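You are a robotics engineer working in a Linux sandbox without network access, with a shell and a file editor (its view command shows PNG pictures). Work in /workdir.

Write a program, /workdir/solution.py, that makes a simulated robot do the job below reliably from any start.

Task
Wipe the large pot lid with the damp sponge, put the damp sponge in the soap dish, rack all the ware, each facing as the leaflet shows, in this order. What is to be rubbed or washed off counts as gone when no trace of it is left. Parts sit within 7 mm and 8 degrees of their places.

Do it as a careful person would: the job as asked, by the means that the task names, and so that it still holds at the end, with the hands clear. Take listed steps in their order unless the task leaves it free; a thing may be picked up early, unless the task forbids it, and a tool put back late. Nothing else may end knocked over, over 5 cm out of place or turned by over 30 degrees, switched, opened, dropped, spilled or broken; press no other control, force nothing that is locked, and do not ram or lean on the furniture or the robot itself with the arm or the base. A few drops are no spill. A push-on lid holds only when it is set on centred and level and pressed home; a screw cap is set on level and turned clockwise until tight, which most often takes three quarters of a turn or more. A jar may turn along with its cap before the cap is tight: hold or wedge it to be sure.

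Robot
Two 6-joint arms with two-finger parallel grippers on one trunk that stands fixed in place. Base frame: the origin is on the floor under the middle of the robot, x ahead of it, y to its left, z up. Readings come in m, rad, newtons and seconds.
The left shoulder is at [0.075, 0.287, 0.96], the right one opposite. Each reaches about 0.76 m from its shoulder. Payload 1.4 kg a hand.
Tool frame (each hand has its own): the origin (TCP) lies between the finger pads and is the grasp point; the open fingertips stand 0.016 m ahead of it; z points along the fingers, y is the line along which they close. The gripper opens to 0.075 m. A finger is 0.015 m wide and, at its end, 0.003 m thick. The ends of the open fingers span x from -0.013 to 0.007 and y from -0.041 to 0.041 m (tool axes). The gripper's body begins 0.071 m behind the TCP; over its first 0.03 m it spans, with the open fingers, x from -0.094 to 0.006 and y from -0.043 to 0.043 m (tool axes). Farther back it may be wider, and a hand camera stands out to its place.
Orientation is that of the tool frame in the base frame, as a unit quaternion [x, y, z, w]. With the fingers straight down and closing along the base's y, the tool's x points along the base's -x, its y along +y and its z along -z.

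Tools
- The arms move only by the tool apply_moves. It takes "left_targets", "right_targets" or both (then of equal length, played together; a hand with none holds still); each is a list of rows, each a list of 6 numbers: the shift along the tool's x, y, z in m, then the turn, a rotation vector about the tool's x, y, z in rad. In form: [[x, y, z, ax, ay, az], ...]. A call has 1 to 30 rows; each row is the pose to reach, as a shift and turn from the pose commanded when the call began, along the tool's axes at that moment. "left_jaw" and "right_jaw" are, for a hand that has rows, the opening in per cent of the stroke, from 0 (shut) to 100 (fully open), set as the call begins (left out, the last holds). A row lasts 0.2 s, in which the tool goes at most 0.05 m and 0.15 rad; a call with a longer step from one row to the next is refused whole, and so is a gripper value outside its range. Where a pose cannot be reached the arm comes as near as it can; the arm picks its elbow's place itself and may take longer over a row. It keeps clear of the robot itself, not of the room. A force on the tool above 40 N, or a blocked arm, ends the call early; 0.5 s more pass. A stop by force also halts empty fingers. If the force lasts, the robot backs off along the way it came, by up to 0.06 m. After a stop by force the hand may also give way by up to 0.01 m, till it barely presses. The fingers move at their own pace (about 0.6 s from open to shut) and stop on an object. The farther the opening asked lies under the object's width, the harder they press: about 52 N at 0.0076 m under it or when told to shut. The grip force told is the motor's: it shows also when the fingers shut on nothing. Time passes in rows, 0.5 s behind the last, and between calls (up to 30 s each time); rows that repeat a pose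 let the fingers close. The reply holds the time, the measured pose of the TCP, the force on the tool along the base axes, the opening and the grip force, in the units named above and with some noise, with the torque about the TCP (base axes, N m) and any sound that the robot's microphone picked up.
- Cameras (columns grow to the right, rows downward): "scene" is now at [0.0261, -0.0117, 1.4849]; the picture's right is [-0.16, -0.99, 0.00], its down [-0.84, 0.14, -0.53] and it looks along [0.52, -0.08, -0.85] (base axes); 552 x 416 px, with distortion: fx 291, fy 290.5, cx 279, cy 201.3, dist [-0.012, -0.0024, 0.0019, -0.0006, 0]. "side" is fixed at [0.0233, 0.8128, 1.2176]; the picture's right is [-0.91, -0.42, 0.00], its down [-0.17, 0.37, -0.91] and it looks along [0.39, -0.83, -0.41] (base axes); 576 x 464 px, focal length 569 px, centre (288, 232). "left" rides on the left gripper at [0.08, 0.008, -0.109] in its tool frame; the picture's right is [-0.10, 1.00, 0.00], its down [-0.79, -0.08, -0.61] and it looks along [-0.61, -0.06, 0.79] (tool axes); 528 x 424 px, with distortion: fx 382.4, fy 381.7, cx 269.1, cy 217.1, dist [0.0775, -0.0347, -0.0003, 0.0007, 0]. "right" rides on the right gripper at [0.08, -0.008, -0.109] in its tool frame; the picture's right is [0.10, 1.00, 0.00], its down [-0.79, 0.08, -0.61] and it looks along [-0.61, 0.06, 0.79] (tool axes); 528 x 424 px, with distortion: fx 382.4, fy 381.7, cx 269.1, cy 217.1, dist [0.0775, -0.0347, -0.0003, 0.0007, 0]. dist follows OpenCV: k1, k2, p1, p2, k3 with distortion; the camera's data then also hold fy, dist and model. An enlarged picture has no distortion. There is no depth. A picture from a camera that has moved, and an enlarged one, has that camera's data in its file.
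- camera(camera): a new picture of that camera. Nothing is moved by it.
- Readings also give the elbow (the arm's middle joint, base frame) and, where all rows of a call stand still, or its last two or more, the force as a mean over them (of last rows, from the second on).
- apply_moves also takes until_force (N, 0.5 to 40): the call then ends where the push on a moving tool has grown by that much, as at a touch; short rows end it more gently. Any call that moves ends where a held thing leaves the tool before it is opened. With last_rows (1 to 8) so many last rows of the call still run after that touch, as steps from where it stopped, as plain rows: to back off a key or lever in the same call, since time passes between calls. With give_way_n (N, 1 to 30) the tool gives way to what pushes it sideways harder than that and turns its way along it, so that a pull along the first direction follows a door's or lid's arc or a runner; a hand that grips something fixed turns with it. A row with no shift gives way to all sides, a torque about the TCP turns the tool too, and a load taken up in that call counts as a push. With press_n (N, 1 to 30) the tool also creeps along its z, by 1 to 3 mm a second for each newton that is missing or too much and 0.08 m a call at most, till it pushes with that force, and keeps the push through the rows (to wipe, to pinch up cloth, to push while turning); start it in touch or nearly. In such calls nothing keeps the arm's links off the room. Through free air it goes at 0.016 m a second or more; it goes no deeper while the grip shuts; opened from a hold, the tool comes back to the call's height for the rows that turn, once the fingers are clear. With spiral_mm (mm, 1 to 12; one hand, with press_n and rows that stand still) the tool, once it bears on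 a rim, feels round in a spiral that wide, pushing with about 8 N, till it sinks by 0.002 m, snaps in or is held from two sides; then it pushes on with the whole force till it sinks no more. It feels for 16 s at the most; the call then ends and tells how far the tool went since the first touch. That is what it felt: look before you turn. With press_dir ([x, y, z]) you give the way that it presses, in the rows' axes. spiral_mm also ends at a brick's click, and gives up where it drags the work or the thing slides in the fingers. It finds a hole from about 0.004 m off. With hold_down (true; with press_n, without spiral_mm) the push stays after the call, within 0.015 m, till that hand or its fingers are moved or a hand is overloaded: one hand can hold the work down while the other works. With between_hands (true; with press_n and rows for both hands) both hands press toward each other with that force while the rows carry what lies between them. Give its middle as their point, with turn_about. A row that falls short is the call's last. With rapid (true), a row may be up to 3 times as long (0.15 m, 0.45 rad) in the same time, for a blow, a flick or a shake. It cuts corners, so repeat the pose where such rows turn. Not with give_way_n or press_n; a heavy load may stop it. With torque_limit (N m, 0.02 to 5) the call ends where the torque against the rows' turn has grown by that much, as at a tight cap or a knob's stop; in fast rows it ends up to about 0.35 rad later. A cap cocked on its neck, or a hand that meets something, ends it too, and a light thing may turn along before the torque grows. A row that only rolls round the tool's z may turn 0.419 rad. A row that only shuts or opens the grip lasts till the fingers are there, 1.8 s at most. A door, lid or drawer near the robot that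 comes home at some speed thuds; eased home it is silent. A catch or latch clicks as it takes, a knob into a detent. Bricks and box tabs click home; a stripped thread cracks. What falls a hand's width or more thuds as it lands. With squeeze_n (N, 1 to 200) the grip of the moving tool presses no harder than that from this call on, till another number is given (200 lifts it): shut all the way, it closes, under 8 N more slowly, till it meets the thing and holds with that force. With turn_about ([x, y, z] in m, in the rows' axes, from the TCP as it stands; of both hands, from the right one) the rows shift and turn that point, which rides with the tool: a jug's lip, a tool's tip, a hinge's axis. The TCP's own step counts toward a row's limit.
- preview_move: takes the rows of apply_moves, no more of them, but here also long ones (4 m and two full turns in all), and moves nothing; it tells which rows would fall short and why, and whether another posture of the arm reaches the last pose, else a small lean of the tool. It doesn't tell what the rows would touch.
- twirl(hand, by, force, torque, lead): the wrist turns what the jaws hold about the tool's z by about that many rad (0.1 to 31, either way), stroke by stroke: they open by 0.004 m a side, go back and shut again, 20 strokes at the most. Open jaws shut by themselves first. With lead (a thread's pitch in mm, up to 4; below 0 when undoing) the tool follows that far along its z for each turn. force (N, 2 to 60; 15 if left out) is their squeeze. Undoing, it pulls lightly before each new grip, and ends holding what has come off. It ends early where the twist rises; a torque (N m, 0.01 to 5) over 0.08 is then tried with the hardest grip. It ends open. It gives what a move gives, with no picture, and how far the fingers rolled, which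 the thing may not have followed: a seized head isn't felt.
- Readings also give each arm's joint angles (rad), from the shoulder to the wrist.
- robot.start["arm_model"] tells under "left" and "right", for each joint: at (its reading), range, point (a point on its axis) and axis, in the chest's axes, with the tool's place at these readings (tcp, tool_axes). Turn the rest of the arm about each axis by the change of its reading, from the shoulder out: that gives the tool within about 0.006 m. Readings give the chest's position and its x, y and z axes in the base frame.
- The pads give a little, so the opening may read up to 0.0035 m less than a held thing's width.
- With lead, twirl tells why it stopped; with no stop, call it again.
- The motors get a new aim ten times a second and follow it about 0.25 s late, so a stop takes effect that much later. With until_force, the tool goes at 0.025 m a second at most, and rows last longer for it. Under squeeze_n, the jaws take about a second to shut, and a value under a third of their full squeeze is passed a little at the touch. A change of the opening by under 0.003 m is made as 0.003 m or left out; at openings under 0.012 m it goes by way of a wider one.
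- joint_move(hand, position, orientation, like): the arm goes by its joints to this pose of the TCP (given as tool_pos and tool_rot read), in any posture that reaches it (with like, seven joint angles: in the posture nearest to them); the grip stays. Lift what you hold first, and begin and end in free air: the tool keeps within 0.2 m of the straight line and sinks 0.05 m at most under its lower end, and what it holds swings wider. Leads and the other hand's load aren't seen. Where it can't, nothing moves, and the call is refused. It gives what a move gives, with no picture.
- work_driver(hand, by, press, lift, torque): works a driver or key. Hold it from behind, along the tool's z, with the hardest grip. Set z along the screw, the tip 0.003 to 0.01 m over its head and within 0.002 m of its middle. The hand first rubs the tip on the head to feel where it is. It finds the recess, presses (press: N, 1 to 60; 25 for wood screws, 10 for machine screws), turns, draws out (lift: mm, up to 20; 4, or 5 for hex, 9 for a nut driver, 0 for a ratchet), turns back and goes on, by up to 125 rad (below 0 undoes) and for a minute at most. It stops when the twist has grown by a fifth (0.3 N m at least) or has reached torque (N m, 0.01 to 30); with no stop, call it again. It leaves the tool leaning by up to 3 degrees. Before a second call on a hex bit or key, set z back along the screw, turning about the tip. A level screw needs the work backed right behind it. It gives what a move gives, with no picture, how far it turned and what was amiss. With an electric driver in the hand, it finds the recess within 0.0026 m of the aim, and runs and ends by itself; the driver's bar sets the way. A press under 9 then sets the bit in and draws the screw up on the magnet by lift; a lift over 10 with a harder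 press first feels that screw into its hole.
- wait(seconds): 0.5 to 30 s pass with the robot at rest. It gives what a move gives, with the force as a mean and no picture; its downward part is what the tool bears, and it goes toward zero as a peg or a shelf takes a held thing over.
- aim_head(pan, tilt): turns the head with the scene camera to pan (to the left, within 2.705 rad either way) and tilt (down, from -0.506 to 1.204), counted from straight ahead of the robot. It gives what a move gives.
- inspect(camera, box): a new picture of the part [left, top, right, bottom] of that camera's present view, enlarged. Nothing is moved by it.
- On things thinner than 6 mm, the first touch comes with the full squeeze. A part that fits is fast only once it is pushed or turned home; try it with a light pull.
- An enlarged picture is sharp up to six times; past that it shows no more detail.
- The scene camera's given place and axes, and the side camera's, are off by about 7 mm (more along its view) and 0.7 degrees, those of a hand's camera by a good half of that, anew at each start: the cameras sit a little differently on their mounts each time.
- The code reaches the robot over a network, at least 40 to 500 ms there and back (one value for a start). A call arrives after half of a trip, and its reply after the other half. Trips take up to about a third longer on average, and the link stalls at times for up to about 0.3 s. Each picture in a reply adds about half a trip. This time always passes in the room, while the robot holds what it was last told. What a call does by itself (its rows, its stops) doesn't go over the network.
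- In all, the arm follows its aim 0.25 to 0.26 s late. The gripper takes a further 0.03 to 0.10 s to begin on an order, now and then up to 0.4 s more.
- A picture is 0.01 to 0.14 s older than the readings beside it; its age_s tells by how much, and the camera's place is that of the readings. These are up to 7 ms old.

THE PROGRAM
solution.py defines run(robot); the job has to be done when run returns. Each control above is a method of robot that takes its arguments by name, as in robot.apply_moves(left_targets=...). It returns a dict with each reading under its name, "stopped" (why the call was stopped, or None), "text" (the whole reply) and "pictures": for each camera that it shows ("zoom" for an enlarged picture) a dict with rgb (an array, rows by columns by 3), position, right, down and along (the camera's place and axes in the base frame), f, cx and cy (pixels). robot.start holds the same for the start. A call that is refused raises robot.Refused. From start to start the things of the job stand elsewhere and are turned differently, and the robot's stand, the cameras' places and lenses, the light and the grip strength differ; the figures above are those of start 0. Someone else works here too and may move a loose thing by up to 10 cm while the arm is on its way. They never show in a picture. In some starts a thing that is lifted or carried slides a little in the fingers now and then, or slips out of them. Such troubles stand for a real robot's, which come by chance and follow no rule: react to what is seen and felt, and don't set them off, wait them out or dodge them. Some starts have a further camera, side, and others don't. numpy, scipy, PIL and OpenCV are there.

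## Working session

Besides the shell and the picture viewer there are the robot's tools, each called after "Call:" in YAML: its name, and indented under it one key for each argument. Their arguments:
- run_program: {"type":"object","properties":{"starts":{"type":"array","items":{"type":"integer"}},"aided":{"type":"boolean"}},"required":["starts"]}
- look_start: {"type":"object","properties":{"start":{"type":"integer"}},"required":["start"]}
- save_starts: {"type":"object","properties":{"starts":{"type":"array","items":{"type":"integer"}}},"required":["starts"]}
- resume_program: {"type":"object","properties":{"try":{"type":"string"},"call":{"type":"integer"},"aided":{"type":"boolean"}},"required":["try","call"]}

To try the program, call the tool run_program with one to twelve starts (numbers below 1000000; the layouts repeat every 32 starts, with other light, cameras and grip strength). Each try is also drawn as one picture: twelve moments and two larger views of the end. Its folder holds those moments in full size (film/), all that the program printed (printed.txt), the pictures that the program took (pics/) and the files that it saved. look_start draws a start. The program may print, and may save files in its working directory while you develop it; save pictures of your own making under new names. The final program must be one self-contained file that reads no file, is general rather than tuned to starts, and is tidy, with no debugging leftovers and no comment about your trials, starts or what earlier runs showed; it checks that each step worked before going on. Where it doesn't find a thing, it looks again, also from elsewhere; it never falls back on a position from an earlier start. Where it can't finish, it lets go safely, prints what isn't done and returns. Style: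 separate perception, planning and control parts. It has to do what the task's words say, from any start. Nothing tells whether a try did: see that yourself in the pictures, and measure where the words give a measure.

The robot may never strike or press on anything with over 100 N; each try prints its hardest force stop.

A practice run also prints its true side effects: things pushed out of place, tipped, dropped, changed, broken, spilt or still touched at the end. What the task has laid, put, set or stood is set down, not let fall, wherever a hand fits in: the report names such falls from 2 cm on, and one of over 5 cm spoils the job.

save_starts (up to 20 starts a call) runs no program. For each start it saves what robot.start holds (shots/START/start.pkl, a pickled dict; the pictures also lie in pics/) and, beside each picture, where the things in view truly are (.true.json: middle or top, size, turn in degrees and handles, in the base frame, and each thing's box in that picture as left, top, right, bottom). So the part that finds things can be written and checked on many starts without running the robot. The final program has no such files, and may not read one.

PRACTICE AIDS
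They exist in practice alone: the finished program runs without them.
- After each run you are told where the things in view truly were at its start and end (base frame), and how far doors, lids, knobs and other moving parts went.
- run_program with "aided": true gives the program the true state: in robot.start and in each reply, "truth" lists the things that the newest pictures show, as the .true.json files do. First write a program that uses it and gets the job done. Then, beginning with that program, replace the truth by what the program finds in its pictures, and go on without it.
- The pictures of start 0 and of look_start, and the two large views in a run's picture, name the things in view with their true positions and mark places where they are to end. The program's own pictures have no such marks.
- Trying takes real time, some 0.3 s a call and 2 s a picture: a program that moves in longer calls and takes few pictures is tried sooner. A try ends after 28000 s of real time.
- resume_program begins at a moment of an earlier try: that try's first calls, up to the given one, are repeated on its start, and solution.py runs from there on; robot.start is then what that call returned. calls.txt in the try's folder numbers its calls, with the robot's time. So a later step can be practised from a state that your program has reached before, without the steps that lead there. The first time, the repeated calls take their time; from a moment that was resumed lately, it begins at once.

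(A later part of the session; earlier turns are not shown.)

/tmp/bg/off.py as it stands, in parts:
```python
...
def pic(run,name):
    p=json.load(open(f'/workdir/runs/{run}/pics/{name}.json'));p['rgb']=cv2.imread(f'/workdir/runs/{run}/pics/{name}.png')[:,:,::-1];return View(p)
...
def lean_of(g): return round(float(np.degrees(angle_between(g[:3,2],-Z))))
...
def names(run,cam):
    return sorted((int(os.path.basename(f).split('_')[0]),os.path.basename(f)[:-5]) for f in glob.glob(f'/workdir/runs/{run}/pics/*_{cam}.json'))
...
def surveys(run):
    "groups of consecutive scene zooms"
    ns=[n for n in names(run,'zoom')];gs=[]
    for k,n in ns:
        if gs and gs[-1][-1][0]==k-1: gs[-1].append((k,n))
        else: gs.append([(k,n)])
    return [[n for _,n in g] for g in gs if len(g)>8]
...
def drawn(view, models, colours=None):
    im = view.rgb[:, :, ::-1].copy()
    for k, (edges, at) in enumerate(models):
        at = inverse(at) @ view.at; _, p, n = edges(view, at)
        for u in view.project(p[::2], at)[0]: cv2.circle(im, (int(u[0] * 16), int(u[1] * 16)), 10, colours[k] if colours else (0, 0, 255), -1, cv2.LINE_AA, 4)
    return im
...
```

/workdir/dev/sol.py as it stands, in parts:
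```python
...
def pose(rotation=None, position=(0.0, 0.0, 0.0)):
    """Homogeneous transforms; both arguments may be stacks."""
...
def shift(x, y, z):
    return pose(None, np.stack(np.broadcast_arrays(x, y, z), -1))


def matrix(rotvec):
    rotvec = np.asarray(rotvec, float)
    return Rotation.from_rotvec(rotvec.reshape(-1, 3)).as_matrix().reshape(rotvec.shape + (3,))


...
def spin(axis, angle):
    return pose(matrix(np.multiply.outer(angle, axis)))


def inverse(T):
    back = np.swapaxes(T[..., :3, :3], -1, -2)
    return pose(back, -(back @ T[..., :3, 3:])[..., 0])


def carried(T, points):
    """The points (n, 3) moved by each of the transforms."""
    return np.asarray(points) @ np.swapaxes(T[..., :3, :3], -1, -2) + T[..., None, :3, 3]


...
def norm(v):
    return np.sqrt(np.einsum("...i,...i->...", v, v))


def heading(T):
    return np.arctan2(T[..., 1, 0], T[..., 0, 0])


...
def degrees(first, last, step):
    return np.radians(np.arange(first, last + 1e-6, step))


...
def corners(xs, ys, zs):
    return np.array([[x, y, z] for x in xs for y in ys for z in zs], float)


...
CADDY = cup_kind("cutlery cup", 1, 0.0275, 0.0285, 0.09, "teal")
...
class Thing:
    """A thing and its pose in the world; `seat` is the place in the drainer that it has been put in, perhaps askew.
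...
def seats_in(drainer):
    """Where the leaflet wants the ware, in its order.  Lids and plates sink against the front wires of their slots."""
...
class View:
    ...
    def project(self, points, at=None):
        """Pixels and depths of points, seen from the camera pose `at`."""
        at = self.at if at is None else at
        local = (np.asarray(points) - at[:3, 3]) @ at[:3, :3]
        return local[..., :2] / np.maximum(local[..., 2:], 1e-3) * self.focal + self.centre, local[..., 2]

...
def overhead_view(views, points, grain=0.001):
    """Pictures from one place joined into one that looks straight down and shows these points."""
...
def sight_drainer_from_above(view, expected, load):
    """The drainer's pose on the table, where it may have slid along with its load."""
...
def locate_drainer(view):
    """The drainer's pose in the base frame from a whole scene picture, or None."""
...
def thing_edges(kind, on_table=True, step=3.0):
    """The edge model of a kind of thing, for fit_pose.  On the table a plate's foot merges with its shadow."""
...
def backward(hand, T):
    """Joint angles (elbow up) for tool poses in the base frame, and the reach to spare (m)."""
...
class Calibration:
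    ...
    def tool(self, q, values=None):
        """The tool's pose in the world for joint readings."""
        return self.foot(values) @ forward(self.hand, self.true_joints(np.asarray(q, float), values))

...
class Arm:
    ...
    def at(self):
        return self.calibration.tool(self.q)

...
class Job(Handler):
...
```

Call:
run_program:
  starts: [192,193,195,197,200,202,205,208,214,219,245,274]

```text
start 192: the program ran to its end; ended at 1045 s after 840 calls; force stops 0; side effects: none; picture: runs/066_start192/film.png
truly, at the start (base frame, m): 
truly, at the end (base frame, m): damp sponge middle [0.368, -0.12, 0.76]; large pot lid middle [0.715, -0.02, 0.841], turned -87.0 degrees; soap dish top [0.369, -0.118, 0.744], turned -91.0 degrees; dish drainer middle [0.619, -0.139, 0.773], turned -91.0 degrees; small pot lid middle [0.655, -0.02, 0.826], turned 88.0 degrees; steel snack plate middle [0.603, -0.019, 0.827], turned 97.0 degrees; steel snack plate middle [0.553, -0.019, 0.827], turned -83.0 degrees; steel snack plate middle [0.503, -0.018, 0.827], turned 94.0 degrees; steel tea tumbler middle [0.622, -0.238, 0.799], turned 61.0 degrees; steel tea tumbler middle [0.62, -0.163, 0.799], turned 135.0 degrees; steel tea tumbler middle [0.621, -0.316, 0.799], turned 171.0 degrees; steel chutney bowl middle [0.529, -0.236, 0.774], turned -134.0 degrees; steel chutney bowl middle [0.529, -0.161, 0.774], turned 161.0 degrees; steel chutney bowl middle [0.525, -0.315, 0.774], turned -112.0 degrees; cutlery cup middle [0.712, -0.239, 0.801], turned -114.0 degrees
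The job is done.

start 193: the program ran to its end; ended at 1537 s after 823 calls; force stops 0; side effects: none; picture: runs/066_start193/film.png
truly, at the start (base frame, m): 
truly, at the end (base frame, m): damp sponge middle [0.433, 0.045, 0.76]; large pot lid middle [0.744, 0.12, 0.841], turned 117.0 degrees; soap dish top [0.431, 0.042, 0.744], turned 93.0 degrees; dish drainer middle [0.65, 0.0, 0.773], turned -90.0 degrees; small pot lid middle [0.685, 0.121, 0.826], turned 83.0 degrees; steel snack plate middle [0.633, 0.12, 0.827], turned 92.0 degrees; steel snack plate middle [0.583, 0.12, 0.828], turned 88.0 degrees; steel snack plate middle [0.533, 0.12, 0.828], turned -91.0 degrees; steel tea tumbler middle [0.648, -0.023, 0.799], turned 155.0 degrees; steel tea tumbler middle [0.65, -0.175, 0.799], turned 159.0 degrees; steel tea tumbler middle [0.649, -0.098, 0.799], turned 168.0 degrees; steel chutney bowl middle [0.561, -0.097, 0.774], turned -173.0 degrees; steel chutney bowl middle [0.559, -0.175, 0.774], turned 81.0 degrees; steel chutney bowl middle [0.561, -0.021, 0.774], turned -179.0 degrees; cutlery cup middle [0.742, -0.1, 0.801], turned -27.0 degrees
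The job is done.

start 195: the program ran to its end; ended at 1251 s after 845 calls; force stops 0; side effects: none; picture: runs/066_start195/film.png
truly, at the start (base frame, m): 
truly, at the end (base frame, m): damp sponge middle [0.387, 0.143, 0.76]; large pot lid middle [0.696, 0.16, 0.841], turned 31.0 degrees; soap dish top [0.384, 0.143, 0.744], turned -90.0 degrees; dish drainer middle [0.605, 0.037, 0.773], turned -88.0 degrees; small pot lid middle [0.637, 0.159, 0.826], turned -48.0 degrees; steel snack plate middle [0.585, 0.157, 0.828], turned -77.0 degrees; steel snack plate middle [0.485, 0.154, 0.827], turned -84.0 degrees; steel snack plate middle [0.535, 0.155, 0.828], turned 59.0 degrees; steel tea tumbler middle [0.607, 0.015, 0.799], turned 107.0 degrees; steel tea tumbler middle [0.609, -0.061, 0.799], turned 157.0 degrees; steel tea tumbler middle [0.612, -0.139, 0.799], turned 162.0 degrees; steel chutney bowl middle [0.521, -0.141, 0.774], turned 89.0 degrees; steel chutney bowl middle [0.518, -0.061, 0.774], turned 64.0 degrees; steel chutney bowl middle [0.515, 0.016, 0.774], turned -158.0 degrees; cutlery cup middle [0.701, -0.059, 0.801], turned 5.0 degrees
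Trouble: the left arm did not get to its goal, stopped in row 16 (left hand): the held thing left the tool.
The job is done.

start 197: the program ran to its end; ended at 1134 s after 884 calls; force stops 0; side effects: none; picture: runs/066_start197/film.png
truly, at the start (base frame, m): 
truly, at the end (base frame, m): damp sponge middle [0.382, -0.005, 0.76]; large pot lid middle [0.712, 0.066, 0.841], turned 102.0 degrees; soap dish top [0.383, -0.01, 0.744], turned -90.0 degrees; dish drainer middle [0.615, -0.051, 0.773], turned -92.0 degrees; small pot lid middle [0.653, 0.068, 0.826], turned -89.0 degrees; steel snack plate middle [0.601, 0.07, 0.828], turned -94.0 degrees; steel snack plate middle [0.551, 0.071, 0.827], turned 81.0 degrees; steel snack plate middle [0.501, 0.072, 0.827], turned -89.0 degrees; steel tea tumbler middle [0.617, -0.071, 0.799], turned 85.0 degrees; steel tea tumbler middle [0.613, -0.227, 0.799], turned 40.0 degrees; steel tea tumbler middle [0.611, -0.15, 0.799], turned -157.0 degrees; steel chutney bowl middle [0.522, -0.146, 0.774], turned -158.0 degrees; steel chutney bowl middle [0.523, -0.07, 0.774], turned 58.0 degrees; steel chutney bowl middle [0.521, -0.224, 0.774], turned 120.0 degrees; cutlery cup middle [0.705, -0.151, 0.801], turned -69.0 degrees
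The job is done.

start 200: the program ran to its end; ended at 1631 s after 942 calls; force stops 0; side effects: none; picture: runs/066_start200/film.png
truly, at the start (base frame, m): 
truly, at the end (base frame, m): damp sponge middle [0.324, 0.013, 0.76]; large pot lid middle [0.698, 0.067, 0.841], turned -82.0 degrees; soap dish top [0.323, 0.011, 0.744], turned 88.0 degrees; dish drainer middle [0.593, -0.044, 0.773], turned -95.0 degrees; small pot lid middle [0.639, 0.073, 0.826], turned 76.0 degrees; steel snack plate middle [0.587, 0.077, 0.828], turned -114.0 degrees; steel snack plate middle [0.488, 0.087, 0.828], turned -92.0 degrees; steel snack plate middle [0.538, 0.082, 0.827], turned -132.0 degrees; steel tea tumbler middle [0.594, -0.065, 0.799], turned -34.0 degrees; steel tea tumbler middle [0.585, -0.142, 0.799], turned -159.0 degrees; steel tea tumbler middle [0.576, -0.217, 0.799], turned 98.0 degrees; steel chutney bowl middle [0.494, -0.132, 0.774], turned -170.0 degrees; steel chutney bowl middle [0.487, -0.21, 0.774], turned 116.0 degrees; steel chutney bowl middle [0.503, -0.056, 0.774], turned -137.0 degrees; cutlery cup middle [0.677, -0.151, 0.801], turned 96.0 degrees
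Trouble: the bowl is not in the fingers.
The job is done.

start 202: the program ran to its end; ended at 1383 s after 989 calls; force stops 0; side effects: none; picture: runs/066_start202/film.png
truly, at the start (base frame, m): 
truly, at the end (base frame, m): damp sponge middle [0.367, -0.063, 0.76]; large pot lid middle [0.694, 0.02, 0.841], turned 175.0 degrees; soap dish top [0.37, -0.07, 0.744], turned -88.0 degrees; dish drainer middle [0.6, -0.1, 0.773], turned -90.0 degrees; small pot lid middle [0.635, 0.02, 0.826], turned 93.0 degrees; steel snack plate middle [0.583, 0.02, 0.828], turned -81.0 degrees; steel snack plate middle [0.533, 0.02, 0.827], turned 91.0 degrees; steel snack plate middle [0.483, 0.02, 0.827], turned 98.0 degrees; steel tea tumbler middle [0.709, 0.385, 0.043], turned 124.0 degrees; steel tea tumbler middle [0.602, -0.121, 0.799], turned 131.0 degrees; steel tea tumbler middle [0.602, -0.196, 0.799], turned -144.0 degrees; steel chutney bowl middle [0.509, -0.196, 0.774], turned -141.0 degrees; steel chutney bowl middle [0.51, -0.119, 0.774], turned 44.0 degrees; steel chutney bowl middle [0.509, -0.274, 0.774], turned 136.0 degrees; cutlery cup middle [0.693, -0.198, 0.801], turned 85.0 degrees
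Trouble: the fingers do not get round the plate.
Trouble: the fingers do not get round the plate.
Trouble: the right arm did not get to its goal, stopped in row 7 (right hand): the held thing left the tool.
Not done: racking a tumbler.

start 205: the program ran to its end; ended at 1373 s after 868 calls; force stops 0; side effects: none; picture: runs/066_start205/film.png
truly, at the start (base frame, m): 
truly, at the end (base frame, m): damp sponge middle [0.327, -0.006, 0.76]; large pot lid middle [0.651, 0.078, 0.841], turned -95.0 degrees; soap dish top [0.327, -0.009, 0.744], turned 103.0 degrees; dish drainer middle [0.56, -0.045, 0.773], turned -88.0 degrees; small pot lid middle [0.591, 0.076, 0.826], turned -86.0 degrees; steel snack plate middle [0.54, 0.074, 0.828], turned 97.0 degrees; steel snack plate middle [0.44, 0.071, 0.827], turned 90.0 degrees; steel snack plate middle [0.489, 0.073, 0.828], turned -85.0 degrees; steel tea tumbler middle [0.561, -0.068, 0.799], turned 102.0 degrees; steel tea tumbler middle [0.565, -0.222, 0.799], turned 171.0 degrees; steel tea tumbler middle [0.563, -0.144, 0.799], turned 107.0 degrees; steel chutney bowl middle [0.47, -0.15, 0.774], turned -132.0 degrees; steel chutney bowl middle [0.472, -0.225, 0.774], turned -68.0 degrees; steel chutney bowl middle [0.47, -0.068, 0.774], turned 158.0 degrees; cutlery cup middle [0.656, -0.142, 0.801], turned -12.0 degrees
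The job is done.

start 208: the program ran to its end; ended at 1262 s after 880 calls; force stops 0; side effects: none; picture: runs/066_start208/film.png
truly, at the start (base frame, m): 
truly, at the end (base frame, m): damp sponge middle [0.441, -0.064, 0.76]; large pot lid middle [0.739, 0.026, 0.84], turned 92.0 degrees; soap dish top [0.441, -0.066, 0.744], turned -91.0 degrees; dish drainer middle [0.657, -0.103, 0.773], turned -84.0 degrees; small pot lid middle [0.679, 0.02, 0.826], turned 78.0 degrees; steel snack plate middle [0.628, 0.014, 0.828], turned 102.0 degrees; steel snack plate middle [0.578, 0.009, 0.827], turned -81.0 degrees; steel snack plate middle [0.528, 0.004, 0.827], turned -98.0 degrees; steel tea tumbler middle [0.669, -0.202, 0.799], turned 170.0 degrees; steel tea tumbler middle [0.679, -0.28, 0.799], turned 174.0 degrees; steel tea tumbler middle [0.662, -0.123, 0.799], turned 98.0 degrees; steel chutney bowl middle [0.57, -0.134, 0.774], turned -157.0 degrees; steel chutney bowl middle [0.578, -0.209, 0.774], turned 120.0 degrees; steel chutney bowl middle [0.587, -0.289, 0.774], turned -108.0 degrees; cutlery cup middle [0.76, -0.191, 0.801], turned 86.0 degrees
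The job is done.

start 214: the program ran to its end; ended at 1449 s after 966 calls; force stops 0; side effects: none; picture: runs/066_start214/film.png
truly, at the start (base frame, m): 
truly, at the end (base frame, m): damp sponge middle [0.331, 0.017, 0.76]; large pot lid middle [0.703, 0.077, 0.84], turned 91.0 degrees; soap dish top [0.332, 0.016, 0.744], turned -108.0 degrees; dish drainer middle [0.612, -0.046, 0.773], turned -88.0 degrees; small pot lid middle [0.643, 0.075, 0.826], turned 82.0 degrees; steel snack plate middle [0.591, 0.074, 0.828], turned -95.0 degrees; steel snack plate middle [0.541, 0.072, 0.827], turned -80.0 degrees; steel snack plate middle [0.491, 0.071, 0.827], turned 97.0 degrees; steel tea tumbler middle [0.62, -0.221, 0.799], turned 63.0 degrees; steel tea tumbler middle [0.613, -0.067, 0.799], turned 88.0 degrees; steel tea tumbler middle [0.618, -0.143, 0.799], turned 108.0 degrees; steel chutney bowl middle [0.527, -0.225, 0.774], turned -99.0 degrees; steel chutney bowl middle [0.524, -0.145, 0.774], turned 81.0 degrees; steel chutney bowl middle [0.521, -0.069, 0.774], turned -178.0 degrees; cutlery cup middle [0.708, -0.141, 0.801], turned 178.0 degrees
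Trouble: the tumbler is not in the fingers.
Trouble: the right arm did not get to its goal, stopped in row 6 (right hand): the held thing left the tool.
The job is done.

start 219: the program ran to its end; ended at 1348 s after 1041 calls; force stops 0; side effects: none; picture: runs/066_start219/film.png
truly, at the start (base frame, m): 
truly, at the end (base frame, m): damp sponge middle [0.32, 0.104, 0.76]; large pot lid middle [0.634, 0.173, 0.84], turned -106.0 degrees; soap dish top [0.322, 0.107, 0.744], turned -86.0 degrees; dish drainer middle [0.539, 0.052, 0.773], turned -90.0 degrees; small pot lid middle [0.574, 0.173, 0.826], turned -89.0 degrees; steel snack plate middle [0.522, 0.173, 0.827], turned -85.0 degrees; steel snack plate middle [0.422, 0.173, 0.827], turned 93.0 degrees; steel snack plate middle [0.472, 0.173, 0.827], turned 51.0 degrees; steel tea tumbler middle [0.54, -0.122, 0.799], turned 106.0 degrees; steel tea tumbler middle [0.54, 0.029, 0.799], turned 87.0 degrees; steel tea tumbler middle [0.539, -0.046, 0.799], turned 178.0 degrees; steel chutney bowl middle [0.448, -0.122, 0.774], turned -134.0 degrees; steel chutney bowl middle [0.451, 0.032, 0.774], turned 93.0 degrees; steel chutney bowl middle [0.449, -0.046, 0.774], turned 96.0 degrees; cutlery cup middle [0.633, -0.046, 0.801], turned -73.0 degrees
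Trouble: the large lid is not in the fingers.
The job is done.

start 245: the program ran to its end; ended at 2061 s after 1457 calls; force stops 1, the hardest at 40 N; side effects: none; picture: runs/066_start245/film.png
truly, at the start (base frame, m): 
truly, at the end (base frame, m): damp sponge middle [0.432, 0.026, 0.76]; large pot lid middle [0.796, 0.129, 0.84], turned -51.0 degrees; soap dish top [0.438, 0.025, 0.744], turned -91.0 degrees; dish drainer middle [0.694, 0.016, 0.773], turned -94.0 degrees; small pot lid middle [0.736, 0.134, 0.826], turned 70.0 degrees; steel snack plate middle [0.684, 0.137, 0.827], turned -109.0 degrees; steel snack plate middle [0.584, 0.143, 0.827], turned -85.0 degrees; steel snack plate middle [0.634, 0.14, 0.827], turned -98.0 degrees; steel tea tumbler middle [0.692, -0.006, 0.799], turned 124.0 degrees; steel tea tumbler middle [0.69, -0.085, 0.799], turned 136.0 degrees; steel tea tumbler middle [0.684, -0.163, 0.799], turned 59.0 degrees; steel chutney bowl middle [0.593, -0.157, 0.774], turned 106.0 degrees; steel chutney bowl middle [0.601, -0.002, 0.774], turned 166.0 degrees; steel chutney bowl middle [0.598, -0.079, 0.774], turned -136.0 degrees; cutlery cup middle [0.78, -0.243, 0.785], turned 84.0 degrees
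Trouble: the sponge was stopped on the lid.
Trouble: there is no way to the place of the cutlery cup.
Trouble: there is no way to the place of the cutlery cup.
Trouble: the cutlery cup does not go into its place.
Not done: racking a cutlery cup.

start 274: the program ran to its end; ended at 2137 s after 1525 calls; force stops 0; side effects: none; picture: runs/066_start274/film.png
truly, at the start (base frame, m): 
truly, at the end (base frame, m): damp sponge middle [0.361, 0.047, 0.76]; large pot lid middle [0.52, -0.118, 0.84], turned 91.0 degrees; soap dish top [0.361, 0.044, 0.744], turned -89.0 degrees; dish drainer middle [0.619, -0.001, 0.773], turned 88.0 degrees; small pot lid middle [0.58, -0.12, 0.826], turned 79.0 degrees; steel snack plate middle [0.731, -0.125, 0.827], turned 87.0 degrees; steel snack plate middle [0.681, -0.124, 0.828], turned 55.0 degrees; steel snack plate middle [0.631, -0.122, 0.827], turned -84.0 degrees; steel tea tumbler middle [0.624, 0.095, 0.799], turned 81.0 degrees; steel tea tumbler middle [0.626, 0.172, 0.799], turned 81.0 degrees; steel tea tumbler middle [0.618, 0.019, 0.799], turned 58.0 degrees; steel chutney bowl middle [0.711, 0.092, 0.774], turned -141.0 degrees; steel chutney bowl middle [0.718, 0.169, 0.774], turned -135.0 degrees; steel chutney bowl middle [0.709, 0.014, 0.774], turned -132.0 degrees; cutlery cup middle [0.53, 0.102, 0.801], turned -25.0 degrees
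Trouble: the small lid is not in the fingers.
The job is done.
```

```bash
cd /workdir; head -3 runs/066_start245/calls.txt | cut -c1-200; python3 - <<'EOF'
import glob,os
for run,last in (('066_start245',330),('066_start202',260)):
    L=[l.rstrip() for l in open(f'runs/{run}/calls.txt') if l[0].isdigit()]
    pics=sorted((p for p in glob.glob(f'runs/{run}/pics/*.png') if '/000_' not in p),key=lambda p:int(os.path.basename(p).split('_')[0]))
    k=0;out=[]
    for l in L:
        f=l.split();name=f[3];tag=''
        if name in('camera','inspect'):
            tag=os.path.basename(pics[k])[:-4] if k<len(pics) else '?';k+=1
        out.append((f[0],f[1],name,tag,l))
    print(run,len(pics),k);prev=None;s=''
    for n,t,name,tag,l in out[-last:]:
        if name=='inspect' and prev=='inspect': continue
        if name=='apply_moves': s+='.' if 'stop' not in l else '!'
        else: s+=f' [{n} {float(t):.0f}s {tag or name}]'
        prev=name
    print(s)
EOF
```

```text
1 3.7 s apply_moves
2 7.0 s apply_moves
3 7.2 s camera
066_start245 510 510
 [1128 1640s 1191_zoom].. [1142 1656s 1205_right].. [1145 1659s 1208_right]......... [1155 1677s 1218_right] [1156 1677s 1219_zoom]............ [1169 1694s 1232_right] [1170 1694s 1233_zoom]........ [1179 1708s joint_move]. [1181 1710s 1244_right] [1182 1710s 1245_zoom]........... [1194 1729s 1258_right] [1195 1729s 1259_zoom].... [1200 1742s 1264_zoom]. [1216 1760s 1280_right]... [1220 1764s 1284_right]........ [1229 1778s 1293_right] [1230 1778s 1294_zoom]........ [1239 1791s 1303_right] [1240 1791s 1304_zoom].......... [1251 1807s joint_move]. [1253 1809s 1317_right] [1254 1809s 1318_zoom]........... [1266 1825s 1331_right] [1267 1825s 1332_zoom]......... [1277 1841s 1342_right] [1278 1842s 1343_zoom]..... [1284 1855s 1349_zoom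]. [1300 1869s 1365_right]... [1304 1873s 1369_right]........... [1316 1892s 1381_right] [1317 1892s 1382_zoom]...... [1324 1910s 1389_zoom]. [1340 1922s 1406_right].. [1343 1926s 1409_right]........... [1355 1944s 1421_right] [1356 1944s 1422_zoom]......... [1366 1962s 1432_zoom]. [1382 1973s 1448_right]..... [1388 1979s 1454_right]....... [1396 1992s 1462_right] [1397 1992s 1463_zoom]..... [1403 2005s 1469_zoom]......................... [1443 2056s 1510_zoom]
066_start202 378 378
... [733 1080s 787_zoom].. [750 1096s 804_right]... [754 1100s 808_right].......... [765 1114s 820_right] [766 1115s 821_zoom]........... [778 1130s 833_right].... [783 1136s 838_right]....... [791 1153s 846_right] [792 1153s 847_zoom]........... [804 1174s 860_zoom]. [820 1186s 876_right].... [825 1192s 881_right]........ [834 1210s 890_right] [835 1210s 891_zoom]........... [847 1230s 904_zoom]. [863 1241s 920_right]... [867 1245s 924_right]........... [879 1264s 936_right] [880 1264s 937_zoom]......... [890 1280s 947_zoom]. [906 1291s 964_right]..... [912 1296s 970_right]........... [924 1312s 982_right] [925 1312s 983_zoom]......... [935 1329s 993_zoom]. [951 1339s 1009_right].. [954 1342s 1012_right]......... [964 1359s 1023_right] [965 1359s 1024_zoom]......... [975 1379s 1034_zoom]
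```

View /workdir/runs/066_start245/film.png

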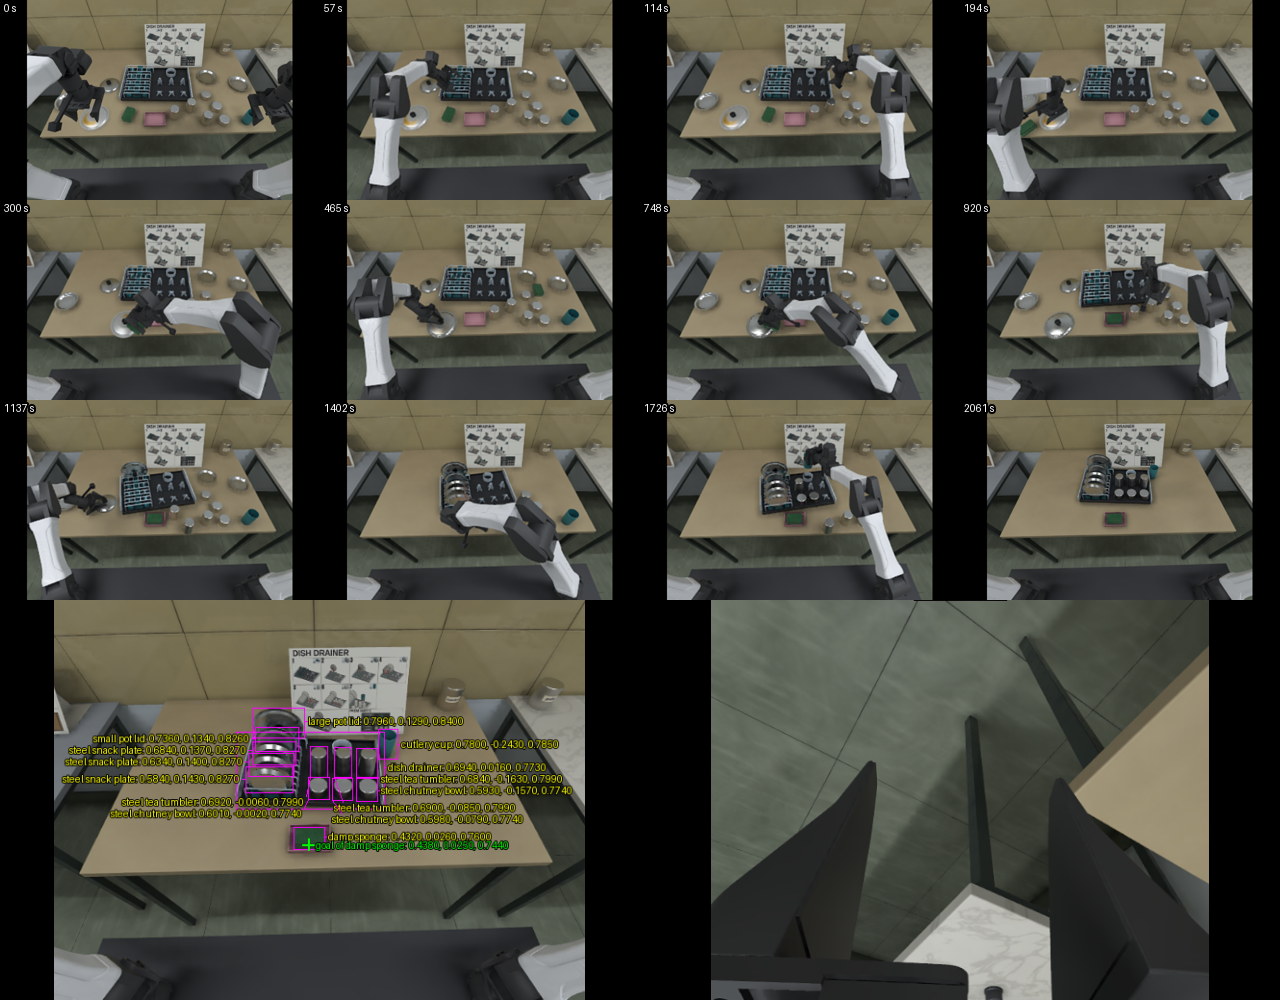

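```bash
cd /workdir && export OMP_NUM_THREADS=1 && python3 - <<'EOF'
import cv2,numpy as np
def sheet(run,names,cols,out):
    ims=[]
    for n in names:
        im=cv2.resize(cv2.imread(f'runs/{run}/pics/{n}.png'),(320,256),interpolation=cv2.INTER_AREA);cv2.putText(im,n,(2,14),0,0.5,(0,0,255),1);ims.append(im)
    while len(ims)%cols: ims.append(ims[0]*0)
    cv2.imwrite(out,np.vstack([np.hstack(ims[i:i+cols]) for i in range(0,len(ims),cols)]))
sheet('066_start245','1205_right 1208_right 1218_right 1219_zoom 1232_right 1233_zoom 1244_right 1245_zoom 1258_right 1259_zoom 1280_right 1284_right 1293_right 1294_zoom 1303_right 1304_zoom 1317_right 1318_zoom 1331_right 1332_zoom 1342_right 1343_zoom 1365_right 1381_right'.split(),6,'pics/m.png')
import glob,os
for run,a,b in (('066_start245',1000,1130),('066_start202',700,985)):
    L=[l.rstrip() for l in open(f'runs/{run}/calls.txt') if l[0].isdigit()]
    pics=sorted((p for p in glob.glob(f'runs/{run}/pics/*.png') if '/000_' not in p),key=lambda p:int(os.path.basename(p).split('_')[0]))
    if run.endswith('245'): print([os.path.basename(p)[:-4] for p in pics if 'zoom' not in p and 1000<int(os.path.basename(p).split('_')[0])<1200])
    else: print([os.path.basename(p)[:-4] for p in pics if 'zoom' not in p and 640<int(os.path.basename(p).split('_')[0])<830])
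EOF
```

```text
['1008_right', '1014_right', '1023_right', '1051_right', '1056_right', '1065_right', '1093_right', '1097_right', '1109_right', '1134_right', '1137_right', '1145_right', '1158_right', '1170_right', '1175_right']
['663_left', '665_left', '667_left', '670_right', '672_right', '674_right', '678_right', '683_right', '694_right', '721_right', '725_right', '737_right', '765_right', '768_right', '779_right', '804_right', '808_right', '820_right']
```

View /workdir/pics/m.png

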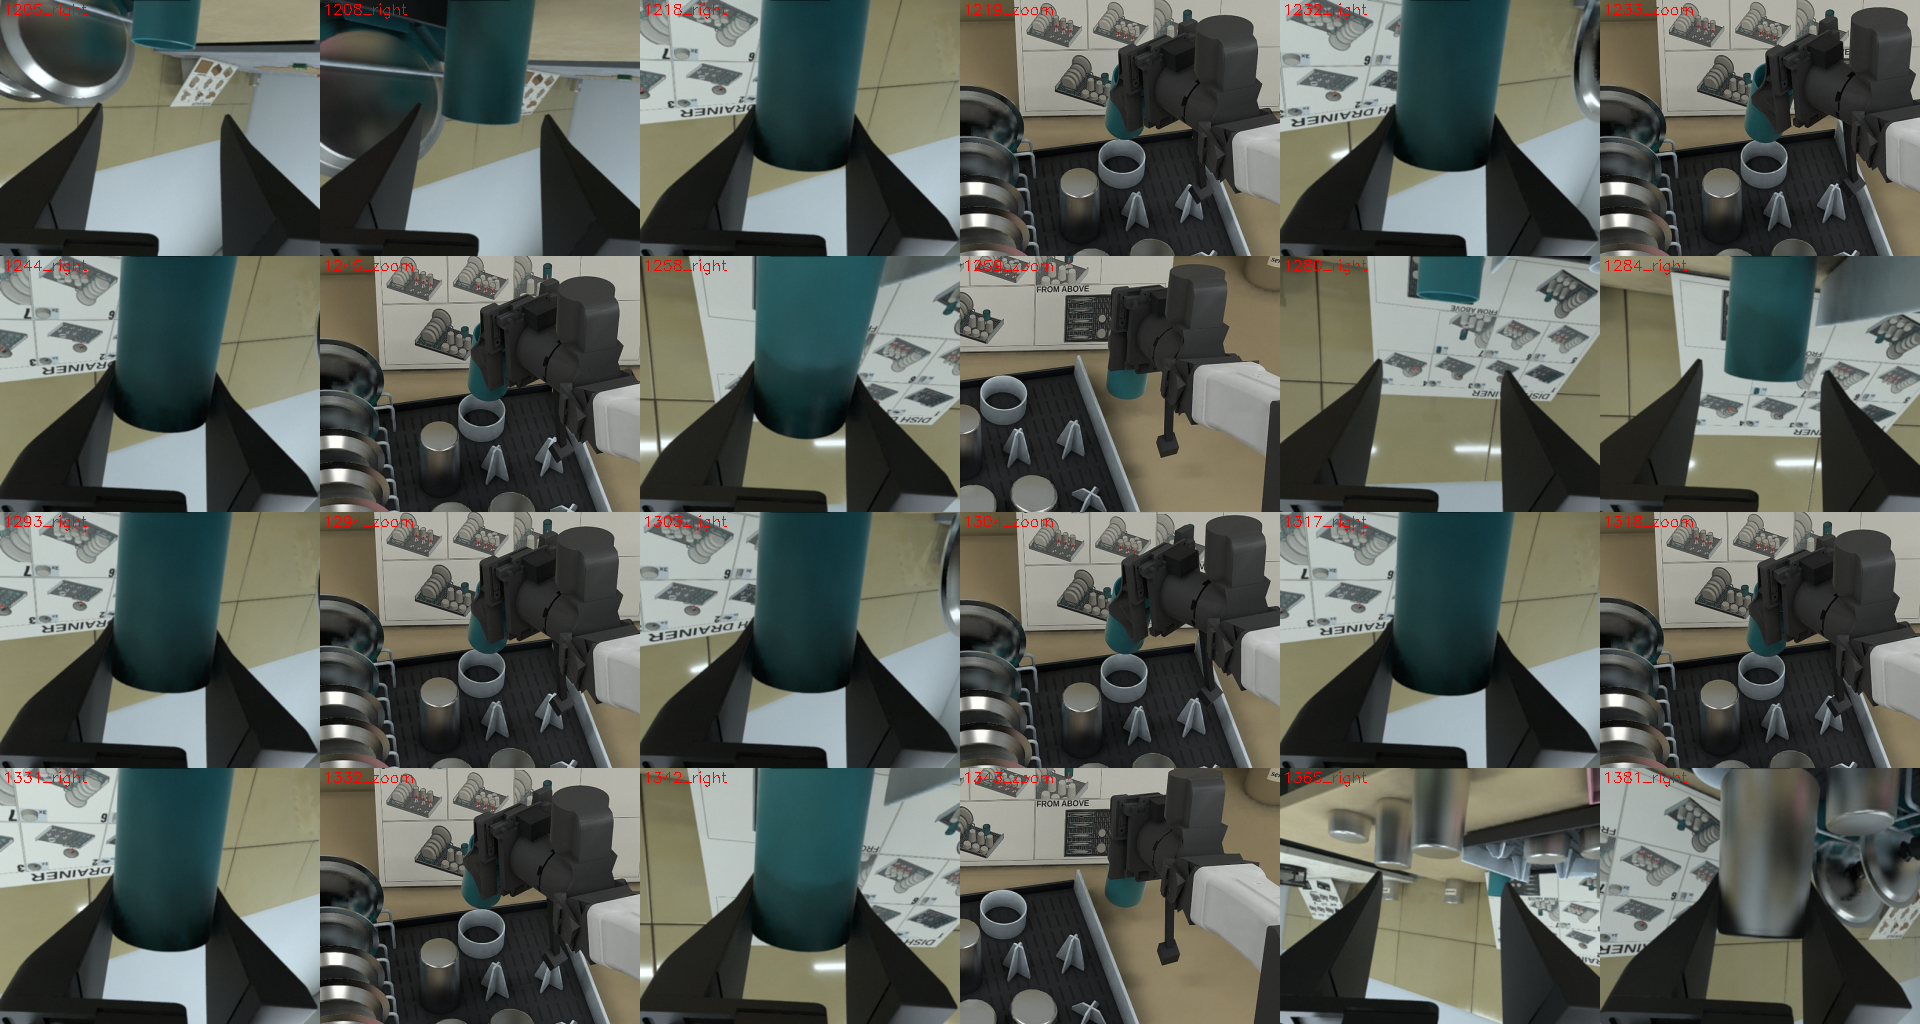

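```bash
cd /workdir && grep -n "def sight_held" -A42 src/30_things.py | cut -d- -f2-; grep -n "def fit_pose" -A40 src/20_camera.py | cut -d- -f2-; grep -n "def fit_thing\|def sight_lying" -A22 src/30_things.py | cut -d- -f2-; grep -n "def seen_from" -A6 src/20_camera.py; grep -n "def edge_scores" -A22 src/*.py | cut -d- -f3-; grep -n "def sight_drainer" -A22 src/*.py | cut -d- -f3-
```

```text
111:def sight_held(views, kind, in_hand, opening):
    """The pose of a held thing in the tool frame, or None.  The views' poses are given in that frame; the hand's own is first.

    Of the cutlery cup little more than the rim tells how far it has slid, so the edges behind it are left out.
    """
    edges, reach, pinch, give, favour = thing_edges(kind, False), 0.02 if kind in CUPS else 0.014, PADS, 1.0, 0.22
    if kind is CADDY:
        views, favour = [teal_edges_only(view) for view in views], 0.06
    if kind is PLATE:
        reach, pinch, give = 0.004, PINCH, 0.03
        in_hand = max(plate_in_fingers(in_hand, opening, np.linspace(0.5, 1.4, 10)),
                      key=lambda at: edge_scores(views[:1], edges, at, np.outer(np.linspace(-0.001, 0.001, 9), Y)).max())
    guesses = pinch @ spin(Y, degrees(-33, 33, 3) if kind in LIDS else degrees(-24, 24, 3)) @ inverse(pinch) @ in_hand
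    steps, spread = np.arange(-reach, reach + 1e-4, 0.001), (0.004, 0.001 * give, 0.004, 0.02 * give, 0.02, 0.01 * give)
    return best_fit(views, edges, in_hand, guesses, corners(steps, (0.0,), steps), spread, favour=favour)


def is_seated(view, seat, things, least=0.35):
    """Whether a picture shows a thing in this seat of the drainer, behind those that are racked before it."""
    view = view.without([part for thing in things if thing.seat and thing.at[0, 3] < seat.rest[0, 3] - 0.03 for part in thing.parts], 2)
    steps = np.arange(-0.008, 0.0081, 0.002)
    at = best_fit([view], thing_edges(seat.kind, False), seat.rest, seat.rest[None], corners(steps, steps, (-0.002, 0.0, 0.002)),
                  (0.004, 0.05), least)
    return (at is not None and norm(at[:3, 3] - seat.rest[:3, 3]) < 0.007
            and angle_between(at[:3, 2], seat.rest[:3, 2]) < np.radians(8))


def dome_pixels(view, lid, angles, radii):
    return view.project(carried(lid.at @ spin(Z, angles), np.c_[radii, 0 * radii, DOME_TOP - radii ** 2 / (2 * DOME_RADIUS)]))[0]


def yellowness(view, lid, angles, glare):
    """How much yellower the middle ring of the dome is than its borders, at these angles of the lid; NaN where unseen."""
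    pixels = dome_pixels(view, lid, angles, np.ravel([[0.026, 0.028, 0.03], [0.045, 0.048, 0.051], [0.063, 0.065, 0.067]]))
    colours = view.sample(view.smooth, pixels)
    seen = view.inside(pixels) & ~view.looked_up(view.hidden, pixels) & (colours.max(-1) < glare)
    tone = np.where(seen, np.log((colours[..., 0] + 10) / (colours[..., 2] + 10)), np.nan)
    return tone.reshape(-1, 3, 3).mean(2) @ [-0.5, 1.0, -0.5]


def find_stain(view, lid):
    """The angle of the stain's middle in the lid's frame, or None if no stain stands out."""
    angles = degrees(0, 357, 3)
202:def fit_pose(views, edges, start, expected, spread, reaches, of_camera=False):
    """The pose of a model at which its edges fall on those of pictures; or that of one camera to the model.

    edges(view, at) gives the image to search, the model's edge points and their normals.
    spread tells how far the pose may well lie from `expected` (three shifts, three turns).
    A model may look half a pixel fatter or thinner than it is, so its size tells little about its distance.
    """
    prior, fitted = np.diag(np.repeat(spread, 6 // len(spread)) ** -2.0), start

    def camera(view):
        return fitted if of_camera else inverse(fitted) @ view.at

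    def linearised(view, _, points, normals, aims):
        slopes = normal_slopes(view, points, normals, camera(view))
        rows = (np.c_[-slopes, np.cross(slopes, points - fitted[:3, 3])] if of_camera
                else np.c_[slopes @ fitted[:3, :3].T, np.cross(points, slopes) @ fitted[:3, :3].T])
        misses = ((aims - view.project(points, camera(view))[0]) * normals).sum(1)
        weights = 0.3 / (1 + (misses / (0.3 * reach)) ** 2)
        fatness = 0.0 if of_camera else weights @ rows / (weights.sum() + 0.5 ** -2)
        return rows, weights[:, None] * (rows - fatness), misses

    for reach in reaches:
        matches = [(view, *edge_matches(view, edges, camera(view), reach)) for view in views]
        sought = sum(match[1] for match in matches)
        if sought < 20:
            return Fit(start, np.zeros((6, 6)), 0.0, 0)
        for _ in range(3):
            rows, weighted, misses = (np.concatenate(column) for column in zip(*(linearised(*match) for match in matches)))
            information = weighted.T @ rows
            fitted = nudged(fitted, np.linalg.solve(information + prior, weighted.T @ misses - prior @ gap(fitted, expected)))
    agree = int((np.abs(misses) < 0.5 * reaches[-1]).sum())
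    return Fit(fitted, information, agree / sought, agree)


def drainer_edges(view, at):
    points, normals = outline(view, DRAINER_WHITE, at)
    outside = view.project(points, at)[0] + 2.5 * normals
    keep = view.looked_up(view.mask(DRAINER_DARK, at), outside) & ~view.looked_up(view.hidden, outside)
    return view.smooth.min(2), points[keep], normals[keep]


93:def sight_lying(view, thing, reach):
    """A lying thing's pose from a close picture, if it is within `reach` of where it was; else None."""
    steps, rises = np.linspace(-1, 1, 49) * (reach + 0.01), np.arange(-0.008, 0.0081, 0.001 if thing.kind is PLATE else 0.004)
    guesses = thing.at @ spin(Z, np.zeros(1) if thing.kind.round else degrees(-12, 12, 3))
    spread = (0.005, 0.005, 0.004, 0.012, 0.012, 0.001 if thing.kind.round else 0.3)
    if thing.astray:
        guesses = (guesses[::2, None] @ pose(matrix(corners(degrees(-6, 6, 6), degrees(-6, 6, 6), (0.0,))))).reshape(-1, 4, 4)
        rises, spread, reach = np.arange(-0.012, 0.0121, 0.003), (0.008, 0.06), 1.6 * reach
    at = best_fit([view], thing_edges(thing.kind), thing.at, guesses, corners(steps, steps, rises), spread)
    return at if at is not None and norm(at[:2, 3] - thing.at[:2, 3]) < reach else None


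def plate_in_fingers(in_hand, opening, share=1.0):
    """A held plate's pose with its tilt made good: the wider the fingers stand, the less it has lined up with them."""
    tilt = np.radians(1.5 + share * 6000 * max(opening - 0.0023, 0.0)) + np.arcsin(in_hand[2, 2])
    return PINCH @ spin(X, -np.sign(in_hand[1, 2]) * tilt) @ inverse(PINCH) @ in_hand


def sight_held(views, kind, in_hand, opening):
    """The pose of a held thing in the tool frame, or None.  The views' poses are given in that frame; the hand's own is first.

    Of the cutlery cup little more than the rim tells how far it has slid, so the edges behind it are left out.
    """
27:    def seen_from(self, frame):
28-        """The same picture with its camera's pose given in another frame."""
29-        view = copy(self)
30-        view.at = inverse(frame) @ self.at
31-        return view
32-
33-    def project(self, points, at=None):
src/30_things.py:29:def edge_scores(views, edges, at, shifts=np.zeros((1, 3))):
    """How well a model's edges match pictures (0 to 1) when its pose `at` is shifted by each of `shifts`."""
    sums, count = np.zeros(len(shifts)), 0
    for view in views:
        _, points, normals = edges(view, inverse(at) @ view.at)
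        if len(points) >= 20:
            pick = np.linspace(0, len(points) - 1, min(len(points), 90)).astype(int)
            (nx, ny), points = normals[pick].T, carried(at, points[pick])
            grain = np.vstack([view.sample(view.grain, view.project(points + shifts[k:k + 5000, None])[0])
                               for k in range(0, len(shifts), 5000)])
            sums, count = sums + grain[..., 0] @ (nx * nx - ny * ny) + grain[..., 1] @ (2 * nx * ny), count + len(pick)
    return sums / max(count, 1)


def tints(view):
    """Masks of the colours that things have, judged against the colour of the table."""
    tone = np.log(cv2.GaussianBlur(view.smooth, (0, 0), 1.5) + 5)
    warm = (tone[..., 0] - tone[..., 2] > 0.2) & (tone[..., 0] > np.percentile(tone[..., 0], 50))
    red, green, blue = (tone - np.median(tone[warm], axis=0)).transpose(2, 0, 1)
    masks = {"any": np.ones_like(warm), "black": np.maximum(red + 0.4, blue) < -0.6,
             "steel": (blue - red > 0.17) & (green - red < 0.35) & (green - red > -0.03),
             "green": (green - red > 0.4) & (green - blue > 0.0), "teal": (blue - red > 0.9) & (green - red > 0.55)}
    return masks | {"pink or green": masks["green"] | (red - green > 0.08) & (blue - green > 0.12)}
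src/20_camera.py:261:def sight_drainer(view, expected, search):
    """The pose of a hand's camera in the drainer's frame, or None; `search` also tries far from `expected`."""
    def best_from(starts):
        fits = [fit_pose([view], drainer_edges, at, expected, (0.015, 0.06), (6, 4, 3, 2, 2), True) for at in starts]
        best = max(fits, key=lambda fit: fit.share)
        return best if best.share > 0.78 and best.count > 150 else None

    return best_from([expected] + (drainer_guesses(view, expected, 55, np.linspace(-0.1, 0.1, 7), 9) if search else []))


def sight_fingers(views, opening, expected):
    """The pose of a hand's camera in its tool frame, from the dark fingertips in several pictures."""
    def edges(view, at):
        points, normals = outline(view, fingertip_parts(opening), at, 2.0)
        keep = points[:, 2] > -0.0155
        return 255 - view.smooth.max(2), points[keep], normals[keep]

    brightest = views[0].without([])
    brightest.smooth, brightest.hidden[:], brightest.at = np.max([view.smooth for view in views], axis=0), 0, expected
    steps = np.arange(-0.016, 0.016, 0.0006)
    shifts = corners(steps, steps, np.arange(-0.027, 0.027, 0.0015)) @ expected[:3, :3].T
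    start = pose(None, -shifts[edge_scores([brightest], edges, np.eye(4), shifts).argmax()]) @ expected
    fit = fit_pose([brightest], edges, start, expected, (0.005, 0.008), (5, 3, 2, 2, 2), True)

src/20_camera.py:287:def sight_drainer_from_above(view, expected, load):
    """The drainer's pose on the table, where it may have slid along with its load."""
    def edges(_, camera):
        return drainer_edges(view.without([carried(view.at @ inverse(expected @ camera), part) for part in load]), camera)

    def fitted(at):
        return fit_pose([view], edges, at, at, (0.02, 0.02, 1e-5, 1e-5, 1e-5, 0.1), (6, 4, 3, 2, 2))

    fits = [fitted(expected)]
    if fits[0].share < 0.8:
        steps, guesses = np.arange(-0.1, 0.1, 0.0025), expected @ spin(Z, degrees(-22, 22, 1))
        scores = np.array([edge_scores([view], edges, at, corners(steps, steps, (0.0,))) for at in guesses])
        fits += [fitted(pose(None, corners(steps, steps, (0.0,))[scores[k].argmax()]) @ guesses[k]) for k in np.argsort(-scores.max(1))[:4]]
    best = max(fits, key=lambda fit: fit.share)
    return best.at if best.share > 0.65 else expected


def locate_drainer(view):
    """The drainer's pose in the base frame from a whole scene picture, or None."""
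    cell, level, half = 0.004, 0.775, 65
    xs, ys = np.arange(0.15, 1.1, cell), np.arange(-0.75, 0.75, cell)
    grid = np.stack(np.meshgrid(xs, ys, [level], indexing="ij"), -1)[:, :, 0]
    plan = view.sample(view.smooth, view.project(grid, view.told)[0])
```

```bash
cd /workdir/dev && export OMP_NUM_THREADS=1 && cat > t5.py <<'EOF'
from off import *
run='066_start245';ims=[]
sc=pic(run,names(run,'scene')[1][1]);found=locate_drainer(sc);level=shift(0,0,-found[2,3]);print(found[:3,3],np.degrees(heading(found)))
g=[g for g in surveys(run) if '1191_zoom' in g][0];vs=[pic(run,n) for n in g]
for v in vs: v.at=level@v.told
home=shift(*found[:2,3],0)@spin(Z,heading(found))
ov=overhead_view(vs,home[:3,3]+corners((-0.3,0.2),(-0.3,0.3),(0,0.09)))
D=sight_drainer_from_above(ov,home,[p for s in seats_in(home)[:5] for p in Thing(s.kind,s.rest).parts]);print(D[:3,3],np.degrees(heading(D)))
mount=Job(R).arms['right'].calibration.nominal_mount
for n in (1218,1232,1244,1293,1303,1317,1331):
    hv=pic(run,'%d_right'%n);tool=level@hv.told@inverse(mount);q,spare=backward('right',inverse(level)@tool)
    v=pic(run,'%d_zoom'%(n+1));v.at=level@v.told
    seat=seats_in(D)[-1];out=(tool[:3,2]-tool[:3,0])*[1,1,0];out/=norm(out)
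    cup=pose(matrix(np.cross(out,Z)*np.radians(13)),seat.at[:3,3]*[1,1,0]+0.005*out+Z*(seat.ridge+0.04+CADDY.radius*0.225))
    print(n,'tool-cup',1000*(tool[:3,3]-carried(cup,np.array([[0,0,0.072]]))[0]),'lean',lean_of(tool),'out',out,'q',q,'spare %.1f'%(1000*spare))
    im=drawn(v,[(thing_edges(CADDY,False),cup),(drainer_edges,D)],[(0,0,255),(0,255,255)])
    u=v.project(cup[:3,3])[0];ims.append(cv2.resize(cv2.getRectSubPix(im,(150,200),(float(u[0]),float(u[1]))),(450,600),interpolation=cv2.INTER_CUBIC))
sheet(ims,4)
EOF
python3 t5.py
```

```text
[0.72 0.01 0.76] -2.3110186837164792
[ 0.66  0.01 -0.  ] 8.374825053358483
1218 tool-cup [ -4.22   3.02 -31.96] lean 73 out [0.89 0.46 0.  ] q [ 0.26  1.22  0.81 -0.15  1.31 -0.01] spare 20.8
1232 tool-cup [ -7.3    2.98 -29.8 ] lean 73 out [0.83 0.56 0.  ] q [ 0.22  1.26  0.71 -0.07  1.15 -0.05] spare 14.1
1244 tool-cup [ -6.05   1.84 -35.35] lean 74 out [0.89 0.45 0.  ] q [ 0.26  1.21  0.86 -0.2   1.31 -0.  ] spare 24.4
1293 tool-cup [ -6.38   2.42 -35.  ] lean 73 out [0.89 0.46 0.  ] q [ 0.26  1.21  0.82 -0.15  1.3  -0.01] spare 21.8
1303 tool-cup [ -2.2    6.75 -29.68] lean 72 out [0.83 0.56 0.  ] q [ 0.23  1.32  0.57  0.02  1.16 -0.06] spare 7.0
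1317 tool-cup [ -1.65   4.64 -35.08] lean 73 out [0.89 0.45 0.  ] q [ 0.26  1.25  0.77 -0.14  1.3  -0.  ] spare 17.9
1331 tool-cup [  1.31   7.43 -29.02] lean 75 out [0.89 0.46 0.  ] q [ 0.26  1.25  0.76 -0.17  1.3  -0.  ] spare 17.6
```

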